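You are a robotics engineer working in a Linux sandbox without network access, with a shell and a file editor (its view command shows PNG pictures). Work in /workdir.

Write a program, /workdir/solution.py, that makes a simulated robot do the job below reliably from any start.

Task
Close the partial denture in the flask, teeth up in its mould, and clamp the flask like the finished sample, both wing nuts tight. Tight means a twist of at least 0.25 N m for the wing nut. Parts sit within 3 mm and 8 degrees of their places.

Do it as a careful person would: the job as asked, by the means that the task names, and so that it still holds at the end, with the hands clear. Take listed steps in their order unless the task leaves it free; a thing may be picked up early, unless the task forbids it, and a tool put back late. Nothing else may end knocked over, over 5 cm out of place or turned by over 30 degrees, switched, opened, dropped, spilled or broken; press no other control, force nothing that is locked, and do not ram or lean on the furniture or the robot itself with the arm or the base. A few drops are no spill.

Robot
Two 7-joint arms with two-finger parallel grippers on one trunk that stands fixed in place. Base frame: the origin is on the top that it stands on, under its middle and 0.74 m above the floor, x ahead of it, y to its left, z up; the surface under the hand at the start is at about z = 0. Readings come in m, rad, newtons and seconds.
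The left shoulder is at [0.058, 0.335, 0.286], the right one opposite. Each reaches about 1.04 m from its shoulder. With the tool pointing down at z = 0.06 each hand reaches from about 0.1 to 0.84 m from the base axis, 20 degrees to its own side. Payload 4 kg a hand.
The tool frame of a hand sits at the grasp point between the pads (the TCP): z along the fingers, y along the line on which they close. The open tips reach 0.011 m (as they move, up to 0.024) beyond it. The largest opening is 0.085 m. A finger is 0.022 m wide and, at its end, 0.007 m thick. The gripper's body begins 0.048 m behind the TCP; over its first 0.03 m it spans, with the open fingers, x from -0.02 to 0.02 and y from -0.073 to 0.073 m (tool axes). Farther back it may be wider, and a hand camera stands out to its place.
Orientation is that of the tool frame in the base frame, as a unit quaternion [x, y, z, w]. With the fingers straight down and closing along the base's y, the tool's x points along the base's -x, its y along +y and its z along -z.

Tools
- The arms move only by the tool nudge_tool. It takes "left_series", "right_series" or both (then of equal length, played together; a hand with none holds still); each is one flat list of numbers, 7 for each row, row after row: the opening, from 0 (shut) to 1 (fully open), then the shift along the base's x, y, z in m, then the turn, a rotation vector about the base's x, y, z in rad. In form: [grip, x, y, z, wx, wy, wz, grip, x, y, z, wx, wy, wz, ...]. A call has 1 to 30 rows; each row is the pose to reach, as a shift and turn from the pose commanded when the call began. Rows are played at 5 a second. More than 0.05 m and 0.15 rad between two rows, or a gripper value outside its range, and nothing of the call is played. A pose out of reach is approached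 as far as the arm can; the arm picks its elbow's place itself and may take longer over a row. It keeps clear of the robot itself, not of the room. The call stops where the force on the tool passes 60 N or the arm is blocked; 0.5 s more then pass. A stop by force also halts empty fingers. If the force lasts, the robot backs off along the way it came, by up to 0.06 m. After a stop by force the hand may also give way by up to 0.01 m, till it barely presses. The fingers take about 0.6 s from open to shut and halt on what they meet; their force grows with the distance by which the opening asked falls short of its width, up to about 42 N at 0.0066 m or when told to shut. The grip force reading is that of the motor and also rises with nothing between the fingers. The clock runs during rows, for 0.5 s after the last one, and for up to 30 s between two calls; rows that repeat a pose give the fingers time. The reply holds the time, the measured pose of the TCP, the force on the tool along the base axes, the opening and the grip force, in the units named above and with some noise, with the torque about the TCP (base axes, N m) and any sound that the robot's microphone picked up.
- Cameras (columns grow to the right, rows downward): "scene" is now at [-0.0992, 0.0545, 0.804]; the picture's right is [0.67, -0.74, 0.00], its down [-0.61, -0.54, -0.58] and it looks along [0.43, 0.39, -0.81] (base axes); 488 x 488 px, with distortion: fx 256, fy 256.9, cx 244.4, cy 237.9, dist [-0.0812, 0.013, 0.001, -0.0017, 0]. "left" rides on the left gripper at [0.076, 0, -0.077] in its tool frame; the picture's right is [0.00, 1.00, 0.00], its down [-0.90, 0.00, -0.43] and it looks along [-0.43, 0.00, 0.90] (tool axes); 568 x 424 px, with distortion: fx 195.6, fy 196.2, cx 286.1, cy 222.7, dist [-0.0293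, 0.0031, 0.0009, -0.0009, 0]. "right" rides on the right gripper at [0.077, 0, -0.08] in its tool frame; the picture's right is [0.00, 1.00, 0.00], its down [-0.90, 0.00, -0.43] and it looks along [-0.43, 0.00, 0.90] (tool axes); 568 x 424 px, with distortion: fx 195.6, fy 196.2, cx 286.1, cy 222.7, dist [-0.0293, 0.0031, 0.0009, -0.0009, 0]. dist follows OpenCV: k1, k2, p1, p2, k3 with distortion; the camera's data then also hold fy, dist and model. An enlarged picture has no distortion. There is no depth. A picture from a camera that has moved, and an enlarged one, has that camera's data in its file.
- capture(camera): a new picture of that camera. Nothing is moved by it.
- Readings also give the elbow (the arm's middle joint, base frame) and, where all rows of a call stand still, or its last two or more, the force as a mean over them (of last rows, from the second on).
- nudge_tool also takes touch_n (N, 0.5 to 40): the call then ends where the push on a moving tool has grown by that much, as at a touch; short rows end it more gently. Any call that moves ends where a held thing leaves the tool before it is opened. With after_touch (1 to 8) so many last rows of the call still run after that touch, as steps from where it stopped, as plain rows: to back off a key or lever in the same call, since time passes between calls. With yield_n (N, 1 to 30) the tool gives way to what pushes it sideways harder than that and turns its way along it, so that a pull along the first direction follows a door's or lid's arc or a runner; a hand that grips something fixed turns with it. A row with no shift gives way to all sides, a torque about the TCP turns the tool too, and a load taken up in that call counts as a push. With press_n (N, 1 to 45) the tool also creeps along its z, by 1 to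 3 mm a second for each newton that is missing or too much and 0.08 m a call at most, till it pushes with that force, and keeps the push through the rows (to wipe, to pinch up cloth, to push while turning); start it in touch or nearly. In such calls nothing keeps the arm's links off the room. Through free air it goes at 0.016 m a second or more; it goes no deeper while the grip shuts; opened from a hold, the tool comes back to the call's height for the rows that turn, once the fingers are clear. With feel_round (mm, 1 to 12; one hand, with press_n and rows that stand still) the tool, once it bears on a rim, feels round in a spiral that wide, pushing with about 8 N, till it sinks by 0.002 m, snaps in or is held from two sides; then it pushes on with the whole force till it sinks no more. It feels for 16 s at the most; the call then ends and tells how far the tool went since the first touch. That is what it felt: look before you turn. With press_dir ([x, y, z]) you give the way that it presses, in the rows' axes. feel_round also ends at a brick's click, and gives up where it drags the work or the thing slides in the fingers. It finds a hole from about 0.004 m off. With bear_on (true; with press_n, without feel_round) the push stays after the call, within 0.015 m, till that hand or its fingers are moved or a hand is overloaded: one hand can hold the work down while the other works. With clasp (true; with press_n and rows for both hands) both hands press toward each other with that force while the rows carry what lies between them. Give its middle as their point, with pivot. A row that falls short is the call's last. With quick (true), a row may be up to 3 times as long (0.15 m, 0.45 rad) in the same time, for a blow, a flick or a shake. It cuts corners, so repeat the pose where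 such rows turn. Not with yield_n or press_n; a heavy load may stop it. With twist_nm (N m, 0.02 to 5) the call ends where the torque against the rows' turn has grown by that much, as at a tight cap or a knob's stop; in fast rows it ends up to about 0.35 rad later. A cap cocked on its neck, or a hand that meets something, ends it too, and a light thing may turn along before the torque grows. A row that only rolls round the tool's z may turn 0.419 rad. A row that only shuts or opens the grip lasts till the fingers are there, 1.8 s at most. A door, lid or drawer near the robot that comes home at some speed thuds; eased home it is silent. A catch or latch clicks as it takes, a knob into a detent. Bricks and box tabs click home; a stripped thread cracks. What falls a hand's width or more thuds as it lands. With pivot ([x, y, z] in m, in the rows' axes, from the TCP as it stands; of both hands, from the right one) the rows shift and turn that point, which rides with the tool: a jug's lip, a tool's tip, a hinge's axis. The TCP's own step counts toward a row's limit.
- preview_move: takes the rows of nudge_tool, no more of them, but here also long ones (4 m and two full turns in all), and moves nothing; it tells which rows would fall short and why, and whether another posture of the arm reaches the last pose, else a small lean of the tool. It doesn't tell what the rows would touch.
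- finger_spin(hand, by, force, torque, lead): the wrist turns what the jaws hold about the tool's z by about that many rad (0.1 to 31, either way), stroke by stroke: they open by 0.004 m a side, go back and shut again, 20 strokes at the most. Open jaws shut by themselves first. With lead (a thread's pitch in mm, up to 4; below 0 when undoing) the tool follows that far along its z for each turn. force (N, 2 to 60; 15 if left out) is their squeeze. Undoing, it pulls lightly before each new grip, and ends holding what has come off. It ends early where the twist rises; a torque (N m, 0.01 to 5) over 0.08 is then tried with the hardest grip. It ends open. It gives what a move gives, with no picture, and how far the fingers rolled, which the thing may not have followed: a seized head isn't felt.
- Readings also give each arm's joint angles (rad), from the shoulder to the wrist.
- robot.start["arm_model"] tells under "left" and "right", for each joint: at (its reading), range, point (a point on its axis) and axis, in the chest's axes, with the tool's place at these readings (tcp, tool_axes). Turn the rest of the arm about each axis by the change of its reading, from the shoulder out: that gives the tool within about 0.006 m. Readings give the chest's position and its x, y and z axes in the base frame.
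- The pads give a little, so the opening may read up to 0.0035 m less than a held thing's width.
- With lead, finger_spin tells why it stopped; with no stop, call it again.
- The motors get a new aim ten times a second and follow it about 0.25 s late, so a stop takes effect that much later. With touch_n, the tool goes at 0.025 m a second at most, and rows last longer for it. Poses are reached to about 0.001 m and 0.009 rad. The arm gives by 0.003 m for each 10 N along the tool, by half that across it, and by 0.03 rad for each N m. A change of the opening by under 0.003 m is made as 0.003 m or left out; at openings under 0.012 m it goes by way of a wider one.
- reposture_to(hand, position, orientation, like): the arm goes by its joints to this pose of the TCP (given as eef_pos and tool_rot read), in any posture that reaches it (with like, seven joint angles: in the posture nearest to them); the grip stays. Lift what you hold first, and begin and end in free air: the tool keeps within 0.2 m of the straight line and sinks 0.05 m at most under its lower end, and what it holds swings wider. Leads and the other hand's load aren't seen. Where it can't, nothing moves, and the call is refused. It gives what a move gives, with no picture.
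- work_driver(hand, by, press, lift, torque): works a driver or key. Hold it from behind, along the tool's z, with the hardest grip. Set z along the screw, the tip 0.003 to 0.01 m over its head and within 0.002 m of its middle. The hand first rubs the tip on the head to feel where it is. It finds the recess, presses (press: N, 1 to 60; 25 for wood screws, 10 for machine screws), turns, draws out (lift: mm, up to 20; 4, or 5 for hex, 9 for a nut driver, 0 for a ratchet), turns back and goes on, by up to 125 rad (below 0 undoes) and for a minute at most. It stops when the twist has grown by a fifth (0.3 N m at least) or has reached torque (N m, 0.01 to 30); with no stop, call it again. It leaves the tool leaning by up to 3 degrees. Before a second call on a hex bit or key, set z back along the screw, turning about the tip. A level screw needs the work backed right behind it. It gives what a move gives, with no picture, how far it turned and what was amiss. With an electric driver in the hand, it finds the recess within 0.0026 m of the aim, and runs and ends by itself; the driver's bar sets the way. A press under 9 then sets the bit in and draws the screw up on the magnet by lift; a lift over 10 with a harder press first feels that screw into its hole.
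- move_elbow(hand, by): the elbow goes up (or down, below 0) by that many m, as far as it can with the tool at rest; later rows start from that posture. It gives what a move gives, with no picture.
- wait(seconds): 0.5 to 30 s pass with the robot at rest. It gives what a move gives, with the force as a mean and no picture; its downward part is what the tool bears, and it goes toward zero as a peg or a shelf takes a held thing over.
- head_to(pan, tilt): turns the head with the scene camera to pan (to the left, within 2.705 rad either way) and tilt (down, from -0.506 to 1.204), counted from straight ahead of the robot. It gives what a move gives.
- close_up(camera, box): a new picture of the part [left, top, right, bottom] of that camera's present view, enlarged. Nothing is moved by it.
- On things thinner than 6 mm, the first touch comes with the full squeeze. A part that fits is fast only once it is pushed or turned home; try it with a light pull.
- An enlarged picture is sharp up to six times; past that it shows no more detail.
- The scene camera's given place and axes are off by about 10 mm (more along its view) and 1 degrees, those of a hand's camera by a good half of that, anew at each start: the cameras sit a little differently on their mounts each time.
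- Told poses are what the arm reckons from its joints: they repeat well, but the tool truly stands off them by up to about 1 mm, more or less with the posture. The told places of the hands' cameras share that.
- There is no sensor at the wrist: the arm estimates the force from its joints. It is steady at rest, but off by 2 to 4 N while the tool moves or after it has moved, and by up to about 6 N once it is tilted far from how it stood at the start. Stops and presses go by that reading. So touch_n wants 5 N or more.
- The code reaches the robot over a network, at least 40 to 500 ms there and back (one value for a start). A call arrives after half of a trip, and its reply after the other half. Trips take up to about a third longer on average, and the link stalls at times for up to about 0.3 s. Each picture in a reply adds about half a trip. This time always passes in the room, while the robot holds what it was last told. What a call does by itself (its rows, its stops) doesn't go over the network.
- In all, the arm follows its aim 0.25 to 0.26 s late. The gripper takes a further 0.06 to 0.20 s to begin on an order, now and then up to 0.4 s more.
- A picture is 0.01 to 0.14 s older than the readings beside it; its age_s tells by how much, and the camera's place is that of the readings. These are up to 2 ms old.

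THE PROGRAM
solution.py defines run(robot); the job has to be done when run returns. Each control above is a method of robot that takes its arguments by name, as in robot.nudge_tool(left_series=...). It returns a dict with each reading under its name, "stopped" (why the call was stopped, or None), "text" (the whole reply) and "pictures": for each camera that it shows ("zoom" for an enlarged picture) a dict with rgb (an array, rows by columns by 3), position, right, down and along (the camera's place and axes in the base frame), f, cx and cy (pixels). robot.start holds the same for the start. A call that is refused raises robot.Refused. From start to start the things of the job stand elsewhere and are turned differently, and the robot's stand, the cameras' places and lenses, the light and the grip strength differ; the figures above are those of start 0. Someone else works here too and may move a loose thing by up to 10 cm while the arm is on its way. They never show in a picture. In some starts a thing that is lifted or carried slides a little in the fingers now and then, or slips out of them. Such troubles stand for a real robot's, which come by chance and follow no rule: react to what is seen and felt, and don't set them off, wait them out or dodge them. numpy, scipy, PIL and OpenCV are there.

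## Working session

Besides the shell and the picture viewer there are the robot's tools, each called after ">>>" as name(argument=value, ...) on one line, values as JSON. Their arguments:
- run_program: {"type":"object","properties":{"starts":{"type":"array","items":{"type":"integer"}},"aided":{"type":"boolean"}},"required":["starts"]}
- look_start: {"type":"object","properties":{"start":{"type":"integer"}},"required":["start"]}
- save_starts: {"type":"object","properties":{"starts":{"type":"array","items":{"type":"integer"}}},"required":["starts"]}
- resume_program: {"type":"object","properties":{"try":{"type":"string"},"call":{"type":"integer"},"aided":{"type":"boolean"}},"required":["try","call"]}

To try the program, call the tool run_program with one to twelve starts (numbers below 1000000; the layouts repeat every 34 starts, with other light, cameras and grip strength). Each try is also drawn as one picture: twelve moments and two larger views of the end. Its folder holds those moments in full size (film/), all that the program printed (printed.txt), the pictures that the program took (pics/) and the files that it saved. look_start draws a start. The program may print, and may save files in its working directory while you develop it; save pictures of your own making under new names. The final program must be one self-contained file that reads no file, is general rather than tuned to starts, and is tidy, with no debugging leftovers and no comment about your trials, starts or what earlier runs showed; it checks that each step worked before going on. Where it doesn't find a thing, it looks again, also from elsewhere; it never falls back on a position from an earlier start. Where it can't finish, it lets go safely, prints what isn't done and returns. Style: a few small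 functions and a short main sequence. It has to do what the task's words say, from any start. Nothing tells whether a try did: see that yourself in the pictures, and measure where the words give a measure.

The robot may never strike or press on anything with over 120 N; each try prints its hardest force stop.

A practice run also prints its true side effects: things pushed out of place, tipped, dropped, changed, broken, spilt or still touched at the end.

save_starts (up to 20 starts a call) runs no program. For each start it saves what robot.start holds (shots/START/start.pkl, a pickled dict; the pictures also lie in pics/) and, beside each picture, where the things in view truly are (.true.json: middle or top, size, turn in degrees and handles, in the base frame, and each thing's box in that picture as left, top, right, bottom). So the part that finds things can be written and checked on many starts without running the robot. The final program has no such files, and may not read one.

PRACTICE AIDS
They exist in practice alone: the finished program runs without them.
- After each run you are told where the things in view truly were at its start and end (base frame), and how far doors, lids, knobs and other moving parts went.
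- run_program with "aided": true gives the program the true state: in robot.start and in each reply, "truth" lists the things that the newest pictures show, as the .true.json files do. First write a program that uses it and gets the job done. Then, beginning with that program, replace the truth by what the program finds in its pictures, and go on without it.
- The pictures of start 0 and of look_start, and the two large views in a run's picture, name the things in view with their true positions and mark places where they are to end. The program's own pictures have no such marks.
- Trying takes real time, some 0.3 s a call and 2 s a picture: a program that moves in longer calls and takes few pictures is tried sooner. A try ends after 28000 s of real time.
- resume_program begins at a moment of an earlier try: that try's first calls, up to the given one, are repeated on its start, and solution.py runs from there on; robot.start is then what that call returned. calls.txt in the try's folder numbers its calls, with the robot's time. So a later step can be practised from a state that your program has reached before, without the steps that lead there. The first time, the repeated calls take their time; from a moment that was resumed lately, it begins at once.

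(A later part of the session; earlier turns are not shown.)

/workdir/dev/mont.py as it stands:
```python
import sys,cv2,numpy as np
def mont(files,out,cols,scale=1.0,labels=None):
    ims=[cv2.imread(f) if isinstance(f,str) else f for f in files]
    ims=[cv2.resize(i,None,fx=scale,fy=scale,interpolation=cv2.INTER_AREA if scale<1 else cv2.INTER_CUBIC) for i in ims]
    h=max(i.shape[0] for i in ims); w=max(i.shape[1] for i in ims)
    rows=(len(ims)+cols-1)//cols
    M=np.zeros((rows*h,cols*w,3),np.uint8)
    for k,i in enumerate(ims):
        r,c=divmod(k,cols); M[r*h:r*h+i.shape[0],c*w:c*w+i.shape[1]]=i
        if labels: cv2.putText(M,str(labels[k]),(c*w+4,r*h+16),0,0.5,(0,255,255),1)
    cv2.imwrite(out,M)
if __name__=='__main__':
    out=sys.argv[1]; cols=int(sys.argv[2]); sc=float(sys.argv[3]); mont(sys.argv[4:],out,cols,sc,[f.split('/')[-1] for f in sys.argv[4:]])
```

>>> resume_program(try="007_start0", call=49, aided=true)

```text
start 0: the program ran to its end; ended at 146 s after 72 calls; force stops 0; side effects: none; picture: runs/008_start0/film.png
truly, at the start (base frame, m): flask clamp middle [0.429, 0.599, 0.047], turned 1.0 degrees; lower flask half middle [0.467, 0.446, 0.016], turned 173.0 degrees; partial denture middle [0.223, 0.511, 0.008], turned -144.0 degrees; flask ring middle [0.246, 0.714, 0.012], turned -63.0 degrees; flask lid middle [0.338, 0.425, 0.008], turned 58.0 degrees; pressure bar middle [0.211, 0.355, 0.005], turned 92.0 degrees; wing nut middle [0.254, 0.597, 0.009], turned 69.0 degrees; wing nut middle [0.353, 0.73, 0.009], turned 139.0 degrees; folded yellow t-shirt middle [0.352, -0.105, 0.031], turned 91.0 degrees; folded yellow t-shirt middle [0.349, -0.109, 0.01], turned 89.0 degrees; finished sample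 middle [0.104, 0.52, 0.049], turned 105.0 degrees
truly, at the end (base frame, m): flask clamp middle [0.429, 0.599, 0.047], turned 1.0 degrees; lower flask half middle [0.43, 0.599, 0.028], turned -179.0 degrees; partial denture middle [0.429, 0.599, 0.038], turned -179.0 degrees; flask ring middle [0.43, 0.599, 0.046], turned 1.0 degrees; flask lid middle [0.431, 0.599, 0.06], turned 1.0 degrees; pressure bar middle [0.211, 0.355, 0.005], turned 92.0 degrees; wing nut middle [0.254, 0.597, 0.009], turned 69.0 degrees; wing nut middle [0.353, 0.73, 0.009], turned 139.0 degrees; folded yellow t-shirt middle [0.352, -0.105, 0.031], turned 91.0 degrees; folded yellow t-shirt middle [0.349, -0.109, 0.01], turned 89.0 degrees; finished sample middle [0.104, 0.52, 0.049], turned 105.0 degrees
0.22 []
down t=115.1 [428.10 598.90 62.50 | 0.80 -0.46 180.00] F=[-1.4, -0.5, -2.0] T=[0.06, -0.21, 0.02] w=0.0561 g=41.5 q7=0.216 ["stopped in row 7 (left hand): the force on the tool changed by as much as was asked; the commanded pose now lies on the row's line, as far along as the tool got"]
  short of the goal [ 0.3627 -0.3218 -0.1583  0.5137 -2.0529 -6.4324]
open t=116.1 [428.20 599.00 62.70 | 0.80 -0.46 180.00] F=[-1.3, -0.4, 0.5] T=[0.07, -0.24, 0.09] w=0.0663 g=0.2 q7=0.216 []
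locate ring [428.53 599.51 33.90 | 0.57 0.34 0.09] 0.68
   rel [0.25 -0.06 -0.22 | -0.38 -0.23 0.03]
   truth lower flask half [0.43, 0.599, 0.028] -179.0 0 [0.012, 0.044] {}
   truth flask ring [0.43, 0.599, 0.046] 1.0 0 [0.034, 0.058] {}
over t=121.8 [336.80 425.70 86.20 | 58.31 0.14 -179.79] F=[-1.0, -1.6, 1.8] T=[0.27, -0.1, -0.19] w=0.0851 g=0.1 q7=-0.948 []
locate lid [336.79 425.96 0.15 | 57.21 0.01 0.02] 0.74
(3, array([-0.1093, -0.2383, -0.285 , -6.3833,  3.352 , -0.3581]))
closed t=129.6 [336.70 425.60 26.20 | 57.23 -0.46 179.88] F=[-1.9, 0.6, 1.0] T=[-0.05, -0.15, -0.03] w=0.0561 g=42.4 q7=-1.026 []
lifted t=131.2 [336.90 425.80 57.00 | 57.23 -0.46 179.88] F=[-0.8, 0.3, -4.2] T=[-0.08, -0.11, 0.06] w=0.0561 g=41.9 q7=-0.981 []
  held [-0.47 -0.46 25.91 | 0.32 -0.74 -179.79] 0.73 target [428.28 599.63 34.54 | 0.68 0.76 0.03] 0.66 rel [-0.60 -0.25 29.85 | -0.31 0.43 -0.05]
(3, array([-0.1957, -0.3553,  0.5455,  0.8914,  4.4132, -4.6379]))
  held [-0.42 -0.22 25.61 | 0.40 -0.74 -179.79] 0.78 target [428.29 599.36 34.65 | 0.59 0.99 0.01] 0.69 rel [0.12 0.35 9.64 | 0.27 -0.48 -0.03]
(3, array([-0.4628,  0.5356,  0.1564, -5.5277,  2.3928, -4.6657]))
hover t=141.2 [429.60 598.70 88.10 | 1.26 0.11 -179.88] F=[-1.1, 0.0, -2.5] T=[-0.01, -0.31, -0.19] w=0.0561 g=41.8 q7=0.213 []
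down t=143.1 [429.60 599.20 78.20 | 1.15 -0.11 180.00] F=[-0.9, 0.6, -2.8] T=[-0.22, -0.1, -0.07] w=0.0561 g=41.6 q7=0.208 ["stopped in row 5 (left hand): the force on the tool changed by as much as was asked; the commanded pose now lies on the row's line, as far along as the tool got"]
  short of the goal [ 0.4628 -0.0356 -0.0564  3.5581 -6.4133  2.6774]
open t=144.3 [429.70 599.40 78.30 | 1.15 -0.11 180.00] F=[-0.6, 0.7, -0.1] T=[-0.21, -0.1, -0.07] w=0.0663 g=0.0 q7=0.208 []
locate lid [428.98 599.74 52.24 | 0.80 0.53 0.06] 0.7
   rel [0.39 0.38 -0.40 | 0.21 -0.46 0.05]
   truth flask ring [0.43, 0.599, 0.046] 1.0 0 [0.034, 0.058] {}
   truth flask lid [0.431, 0.599, 0.06] 1.0 0 [0.052, 0.067] {}
```

```bash
cd /workdir; d=$(ls -d runs/* | tail -1); echo $d; cat $d/printed.txt | cut -c1-250; wc -l $d/calls.txt; python3 dev/mont.py dev/m1.png 3 0.75 $d/o*on_*.png
```

```text
runs/008_start0
over t=64.0 [220.50 510.80 88.40 | 35.75 0.07 -179.86] F=[-1.1, 1.3, -0.2] T=[0.03, -0.13, -0.08] w=0.0851 g=0.0 q7=-0.082 []
locate denture [221.47 510.83 0.75 | -144.38 -0.06 0.00] 0.7
(3, array([-0.1279, -0.2745, -0.0022,  7.6166,  2.4466,  5.9481]))
closed t=71.9 [221.60 511.00 29.00 | 35.28 0.07 -179.86] F=[-1.8, -0.5, -0.6] T=[0.1, -0.27, -0.1] w=0.0139 g=41.7 q7=-0.222 []
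lifted t=73.5 [222.10 510.80 59.50 | 35.28 0.07 -179.86] F=[-0.7, -0.6, -0.4] T=[0.18, -0.13, -0.25] w=0.0139 g=41.4 q7=-0.169 []
  held [-1.20 0.01 28.86 | -178.31 1.19 179.71] 0.59 target [428.05 599.69 12.28 | -178.94 -0.12 0.04] 0.72 rel [1.45 0.32 24.67 | -1.84 -1.30 -0.33]
(3, array([-0.9644,  0.1268, -0.7492, -1.9932,  3.24  ,  2.1867]))
  held [-0.33 -0.02 28.37 | -178.11 0.23 179.97] 0.57 target [428.13 599.50 12.08 | -179.04 -0.31 0.02] 0.77 rel [-1.72 -0.17 11.46 | -0.21 1.35 0.17]
(3, array([-0.8119,  0.222 ,  0.4452, -4.6985, -4.6304,  5.7605]))
hover t=83.1 [429.40 599.30 66.30 | 2.52 0.34 -179.76] F=[-1.2, 0.9, -0.4] T=[-0.29, 0.02, -0.15] w=0.0139 g=41.6 q7=0.182 []
down t=84.8 [428.60 599.00 59.10 | 2.64 0.34 -179.76] F=[-0.8, 0.1, -0.4] T=[-0.31, -0.16, 0.1] w=0.0139 g=41.8 q7=0.175 ["stopped in row 5 (left hand): the force on the tool changed by as much as was asked; the commanded pose now lies on the row's l
  short of the goal [ 0.0119 -0.522   2.3548  4.6999  4.6311 -3.7615]
open t=85.8 [428.60 599.00 59.10 | 2.64 0.34 -179.76] F=[-0.7, 0.2, -0.7] T=[-0.3, -0.18, 0.1] w=0.0238 g=0.0 q7=0.175 []
locate denture [426.91 599.23 29.90 | -179.09 -0.37 -0.00] 0.69
   rel [1.32 0.25 1.52 | -0.05 -0.06 -0.02]
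   truth lower flask half [0.43, 0.599, 0.028] -179.0 0 [0.012, 0.044] {}
   truth partial denture [0.429, 0.599, 0.038] -179.0 0 [0.03, 0.045] {}
over t=92.3 [244.30 714.30 86.10 | -63.09 -0.20 -179.88] F=[0.8, 0.4, -0.7] T=[-0.2, -0.06, 0.01] w=0.0848 g=0.2 q7=1.616 []
locate ring [244.74 714.11 -0.13 | -63.05 0.11 -0.01] 0.71
(3, array([-0.3561, -0.5874,  0.415 ,  4.4529, -0.3863, -0.3183]))
closed t=100.8 [245.10 714.60 25.50 | -63.03 -0.22 179.86] F=[-1.0, 0.3, -0.8] T=[-0.09, -0.26, -0.03] w=0.0561 g=42.0 q7=1.51 []
lifted t=102.5 [244.50 714.20 55.30 | -63.03 -0.22 179.86] F=[-0.9, 0.5, -4.1] T=[-0.01, -0.15, -0.05] w=0.0561 g=41.7 q7=1.559 []
  held [0.26 -0.60 28.48 | 0.26 -0.82 -179.92] 0.72 target [427.85 599.77 11.92 | -179.09 -0.41 0.01] 0.76 rel [0.83 0.57 28.21 | -0.36 0.87 0.21]
(3, array([ 0.0438, -0.2924,  0.0931, -1.4612, -1.2386, -1.6902]))
  held [0.38 -0.34 28.53 | 0.21 -0.91 -179.90] 0.7 target [428.06 599.58 12.13 | -179.04 -0.57 -0.07] 0.7 rel [-0.37 0.31 13.64 | 0.09 -0.00 0.03]
(3, array([-0.3627,  0.6218, -0.5417, -0.4695,  0.0512, -1.5664]))
hover t=112.8 [428.10 598.60 77.20 | 1.26 -0.34 180.00] F=[-1.8, 1.3, -3.7] T=[-0.21, -0.36, 0.01] w=0.0561 g=41.5 q7=0.22 []
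down t=115.1 [428.10 598.90 62.50 | 0.80 -0.46 180.00] F=[-1.4, -0.5, -2.0] T=[0.06, -0.21, 0.02] w=0.0561 g=41.5 q7=0.216 ["stopped in row 7 (left hand): the force on the tool changed by as much as was asked; the commanded pose now lies on the row's
  short of the goal [ 0.3627 -0.3218 -0.1583  0.5137 -2.0529 -6.4324]
open t=116.1 [428.20 599.00 62.70 | 0.80 -0.46 180.00] F=[-1.3, -0.4, 0.5] T=[0.07, -0.24, 0.09] w=0.0663 g=0.2 q7=0.216 []
locate ring [428.53 599.51 33.90 | 0.57 0.34 0.09] 0.68
   rel [0.25 -0.06 -0.22 | -0.38 -0.23 0.03]
   truth lower flask half [0.43, 0.599, 0.028] -179.0 0 [0.012, 0.044] {}
   truth flask ring [0.43, 0.599, 0.046] 1.0 0 [0.034, 0.058] {}
over t=121.8 [336.80 425.70 86.20 | 58.31 0.14 -179.79] F=[-1.0, -1.6, 1.8] T=[0.27, -0.1, -0.19] w=0.0851 g=0.1 q7=-0.948 []
locate lid [336.79 425.96 0.15 | 57.21 0.01 0.02] 0.74
(3, array([-0.1093, -0.2383, -0.285 , -6.3833,  3.352 , -0.3581]))
closed t=129.6 [336.70 425.60 26.20 | 57.23 -0.46 179.88] F=[-1.9, 0.6, 1.0] T=[-0.05, -0.15, -0.03] w=0.0561 g=42.4 q7=-1.026 []
lifted t=131.2 [336.90 425.80 57.00 | 57.23 -0.46 179.88] F=[-0.8, 0.3, -4.2] T=[-0.08, -0.11, 0.06] w=0.0561 g=41.9 q7=-0.981 []
  held [-0.47 -0.46 25.91 | 0.32 -0.74 -179.79] 0.73 target [428.28 599.63 34.54 | 0.68 0.76 0.03] 0.66 rel [-0.60 -0.25 29.85 | -0.31 0.43 -0.05]
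(3, array([-0.1957, -0.3553,  0.5455,  0.8914,  4.4132, -4.6379]))
  held [-0.42 -0.22 25.61 | 0.40 -0.74 -179.79] 0.78 target [428.29 599.36 34.65 | 0.59 0.99 0.01] 0.69 rel [0.12 0.35 9.64 | 0.27 -0.48 -0.03]
(3, array([-0.4628,  0.5356,  0.1564, -5.5277,  2.3928, -4.6657]))
hover t=141.2 [429.60 598.70 88.10 | 1.26 0.11 -179.88] F=[-1.1, 0.0, -2.5] T=[-0.01, -0.31, -0.19] w=0.0561 g=41.8 q7=0.213 []
down t=143.1 [429.60 599.20 78.20 | 1.15 -0.11 180.00] F=[-0.9, 0.6, -2.8] T=[-0.22, -0.1, -0.07] w=0.0561 g=41.6 q7=0.208 ["stopped in row 5 (left hand): the force on the tool changed by as much as was asked; the commanded pose now lies on the row's
  short of the goal [ 0.4628 -0.0356 -0.0564  3.5581 -6.4133  2.6774]
open t=144.3 [429.70 599.40 78.30 | 1.15 -0.11 180.00] F=[-0.6, 0.7, -0.1] T=[-0.21, -0.1, -0.07] w=0.0663 g=0.0 q7=0.208 []
locate lid [428.98 599.74 52.24 | 0.80 0.53 0.06] 0.7
   rel [0.39 0.38 -0.40 | 0.21 -0.46 0.05]
   truth flask ring [0.43, 0.599, 0.046] 1.0 0 [0.034, 0.058] {}
   truth flask lid [0.431, 0.599, 0.06] 1.0 0 [0.052, 0.067] {}
121 runs/008_start0/calls.txt
```

View /workdir/dev/m1.png

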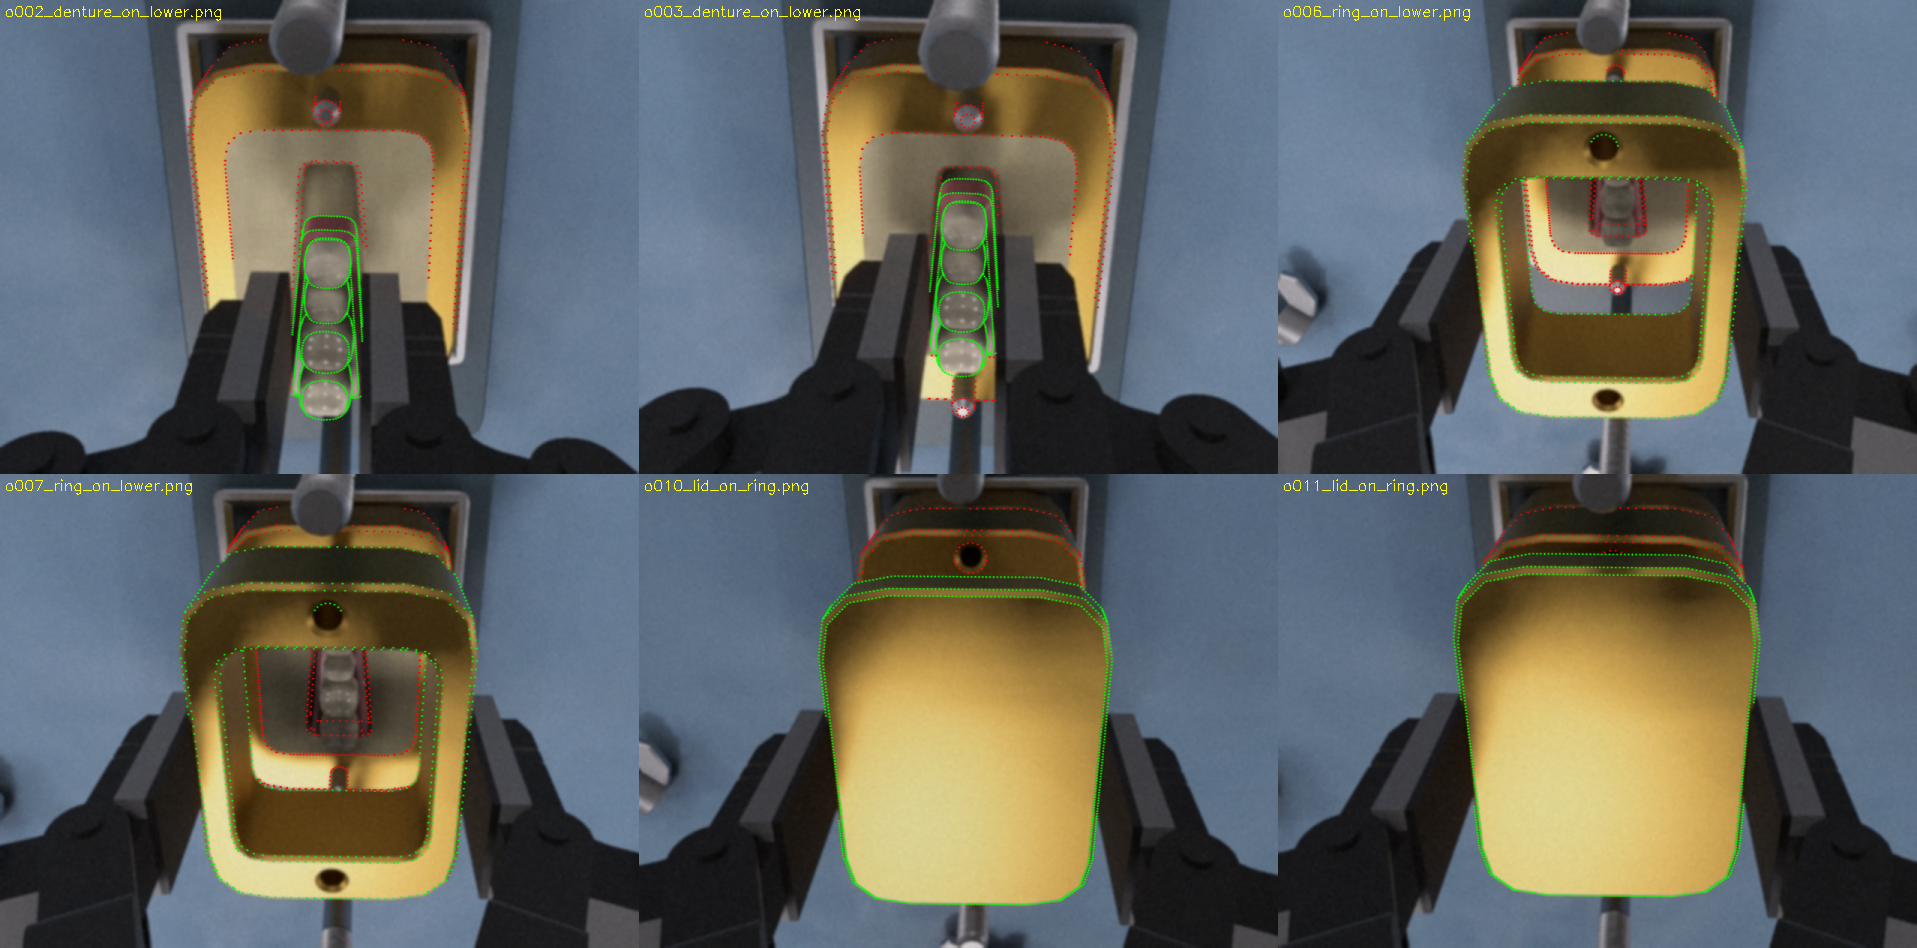

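```bash
cd /workdir; ls; ls runs src dev; cat src/a_geometry.py
```

```text
dev
pics
runs
shots
solution.py
src
start0
dev:
__pycache__
cal0.npy
cal0.py
cal1.npy
fit1.pkl
fit1.py
fit2.py
geo.py
layouts.py
layouts.txt
lib0.py
m1.png
m2.png
m3.png
mech.py
mont.py
o1.py
pk.py
shapes.py
vis.py

runs:
002_start1
004_start0
005_start0
006_start20
007_start0
008_start0

src:
a_geometry.py
b_vision.py
"""Closes the partial denture in its flask and clamps the flask with the bar and both wing nuts.

The parts are found with the hand cameras by fitting their known shapes to the edges in the
pictures. Poses are 4 x 4 matrices in the base frame; lengths are in m, shapes are drawn in mm.
"""
from dataclasses import dataclass, field
from itertools import product

import cv2
import numpy as np
from numpy.linalg import inv, norm
from scipy.spatial.transform import Rotation as Rot


class Trouble(Exception):
    """A step did not work out; it may be tried again."""


# ---------------------------------------------------------------- poses

def frame(place=(0, 0, 0), turn=(0, 0, 0)):
    pose = np.eye(4)
    pose[:3, 3], pose[:3, :3] = place, Rot.from_rotvec(turn).as_matrix()
    return pose


def flat(x, y, yaw, z=0.0):
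    return frame((x, y, z), (0, 0, yaw))


def down(place, yaw, lean=0.0):
    """The tool pointing down; a positive lean turns it about its closing line, camera uppermost."""
    return frame(place, (0, 0, yaw)) @ frame(turn=(0, np.pi + lean, 0))


def shifted(pose, step):
    return frame(step) @ pose


def raised(pose, height):
    return shifted(pose, (0, 0, height))


def apply(pose, points):
    return np.asarray(points) @ pose[:3, :3].T + pose[:3, 3]


def change(a, b):
    """The shift and the rotation vector, in base axes, that take pose a to pose b."""
    return np.r_[b[:3, 3] - a[:3, 3], Rot.from_matrix(b[:3, :3] @ a[:3, :3].T).as_rotvec()]


def changed(pose, by):
    return frame(pose[:3, 3] + by[:3], by[3:]) @ frame(-pose[:3, 3]) @ pose


def heading(pose):
    return np.arctan2(-pose[0, 1], pose[1, 1])


def wrap(angle):
    return (angle + np.pi) % (2 * np.pi) - np.pi


def unit(v):
    return v / np.maximum(norm(v, axis=-1, keepdims=True), 1e-12)


HALF_TURN = flat(0, 0, np.pi)


# ---------------------------------------------------------------- shapes

def rounded(corners, radius, steps=3):
    corners, t = np.array(corners, float), np.linspace(0, 1, steps + 1)[:, None]
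    return np.vstack([b + radius * ((1 - t) ** 2 * unit(a - b) + t ** 2 * unit(c - b))
                      for a, b, c in zip(np.roll(corners, 1, 0), corners, np.roll(corners, -1, 0))])


def oblong(a, b, radius, narrow=None, steps=3):
    narrow = narrow or b
    return rounded([(a, -b), (a, b), (-a, narrow), (-a, -narrow)], radius, steps)


def circle(radius, x=0.0):
    t = np.arange(20) * np.pi / 10
    return np.c_[x + radius * np.cos(t), radius * np.sin(t)]


def loft(*levels, foot=False, top=False):
    """The faces that join outlines, each given with its height."""
    rings = [np.c_[outline, np.full(len(outline), z)] for outline, z in levels]
    walls = [np.array([a[i - 1], a[i], b[i], b[i - 1]])
             for a, b in zip(rings, rings[1:]) for i in range(len(a))]
    return walls + [rings[0][::-1]] * foot + [rings[-1]] * top


def lathe(x, *profile, top=False):
    return loft(*[(circle(radius, x), z) for radius, z in profile], top=top)


def triangles(faces):
    return np.array([(f[0], f[i], f[i + 1]) for f in faces for i in range(1, len(f) - 1)]) / 1000


class Shape:
    """A mesh, with points along its edges and the normals of the two faces that meet there."""

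    def __init__(self, faces, spacing):
        edges, rows = {}, []
        for face in faces:
            ahead = np.roll(face, -1, 0)
            normal = unit(np.cross(face, ahead).sum(0))
            for a, b in zip(face, ahead):
                edges.setdefault(frozenset((tuple(a.round(4)), tuple(b.round(4)))), [a, b]).append(normal)
        for a, b, *normals in edges.values():
            count = max(1, round(norm(b - a) / spacing))
            sharp = len(normals) == 1 or normals[0] @ normals[-1] < 0.8
            rows += [np.r_[(a + (b - a) * (i + 0.5) / count) / 1000, unit(b - a), normals[0], normals[-1], sharp]
                     for i in range(count)]
        self.points, self.tangents, self.left, self.right, sharp = np.hsplit(np.array(rows), [3, 6, 9, 12])
        self.sharp, self.triangles = sharp[:, 0] > 0, triangles(faces)


def flask_wall(low, high):
    outer, inset = oblong(39, 28, 14), oblong(38, 27, 13.4)
    return (inset, low), (outer, low + 1), (outer, high - 1), (inset, high)


def clamp_faces():
    faces = loft((oblong(74, 40, 8.2), 0.3), (oblong(74, 40, 8.2), 11.7), top=True)
    faces += loft((oblong(44, 33, 2), 12), (oblong(44, 33, 2), 15.7), (oblong(41.7, 30.7, 0.3), 16),
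                  (oblong(40, 29, 0.3), 14.6), (oblong(40, 29, 0.3), 12))
    for x in (-58, 58):
        faces += lathe(x, (3.6, 12), (3.6, 65)) + lathe(x, (4, 65), (4, 92.6), (3, 93.6), top=True)
    return faces


def lower_faces():
    mould = oblong(18.6, 8.35, 2.5, 5.25)
    faces = loft(*flask_wall(0, 22), (oblong(26, 21, 7), 22), foot=True)
    faces += loft((oblong(25.99, 21, 7), 22), (oblong(19.4, 9.15, 3, 6.05), 22), (mould, 20.9), (mould, 16.3), top=True)
    for x in (-32.5, 32.5):
        faces += lathe(x, (2.45, 22), (2.45, 30.6), (1.25, 32), top=True)
    return faces


def denture_faces():
    gum = oblong(18.05, 7.65, 2.65, 4.65)
    faces = loft((gum, 0.3), (gum, 6), (oblong(16.8, 6.4, 2.15, 3.4), 7.2), foot=True, top=True)
    for x, a, b in ((-14, 3.3, 3.95), (-7, 3.3, 3.95), (1.8, 5.25, 4.9), (12.2, 5.25, 4.9)):
        tooth = oblong(a, b, 0.95 * min(a, b), steps=4)
        faces += loft(*[(k * tooth + (x, 0), z) for k, z in
                        ((0.94, 7.2), (1, 9.8), (0.97, 12.2), (0.84, 14.1), (0.6, 14.9), (0.2, 15.1))], top=True)
    return faces


def ring_faces():
    window, mouth = oblong(26, 21, 7), oblong(26.8, 21.8, 7.5)
    faces = loft((mouth, 0), *flask_wall(0, 24), (mouth, 24), (window, 23.2), (window, 0.8), (mouth, 0))
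    return faces + [f for x in (-32.5, 32.5) for f in lathe(x, (3.8, 24), (2.7, 22.9))]


def lid_faces():
    plug = oblong(25, 20, 7)
    return loft((plug, 0), (plug, 6), foot=True) + loft(*flask_wall(6, 15), foot=True, top=True)


def bar_faces():
    faces = loft((oblong(71, 11, 6.4), 0.3), (oblong(71, 11, 6.4), 9.8), foot=True, top=True)
    return faces + [f for x in (-58, 58) for f in lathe(x, (5.1, 10), (4.4, 9.3))]


def nut_faces():
    faces = lathe(0, (7.9, 0), (8.5, 0.6), (8.5, 11.4), (7.9, 12), (5.2, 12), (4.3, 11.1), (4.3, 0.9), (5.2, 0), (7.9, 0))
    rim = np.array([(8.3, 1.8), (15, 5), (20, 15), (18, 21), (12, 20), (7.6, 12)])
    side = np.array([(8.3, 2.7), (14.4, 5.6), (19.1, 15), (17.4, 20.1), (12.5, 19.3), (8.3, 11.6)])
    wing = loft((side, -1.7), (rim, -0.9), (rim, 0.9), (side, 1.7), foot=True, top=True)
    return faces + [f[:, [0, 2, 1]] * (s, -s, 1) for s in (1, -1) for f in wing]


def fingertip(width):
    """How far the fingertips reach beyond the TCP at this opening."""
    return np.sqrt(0.0575 ** 2 - (width / 2 - 0.0055) ** 2) - 0.033


def finger_triangles(width):
    """Both fingers, a little enlarged, in the tool frame."""
    y, z = 500 * width, 1000 * fingertip(width)
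    sections = ((20, 0, 36, z - 70), (20, 0, 24, z - 42), (12, -0.5, 16, z - 36), (12, -0.5, 8.5, z + 1))
    finger = loft(*[(np.array([(a, y + b), (a, y + c), (-a, y + c), (-a, y + b)]), h) for a, b, c, h in sections],
                  foot=True, top=True)
    return triangles(finger + [f * (-1, -1, 1) for f in finger])
```

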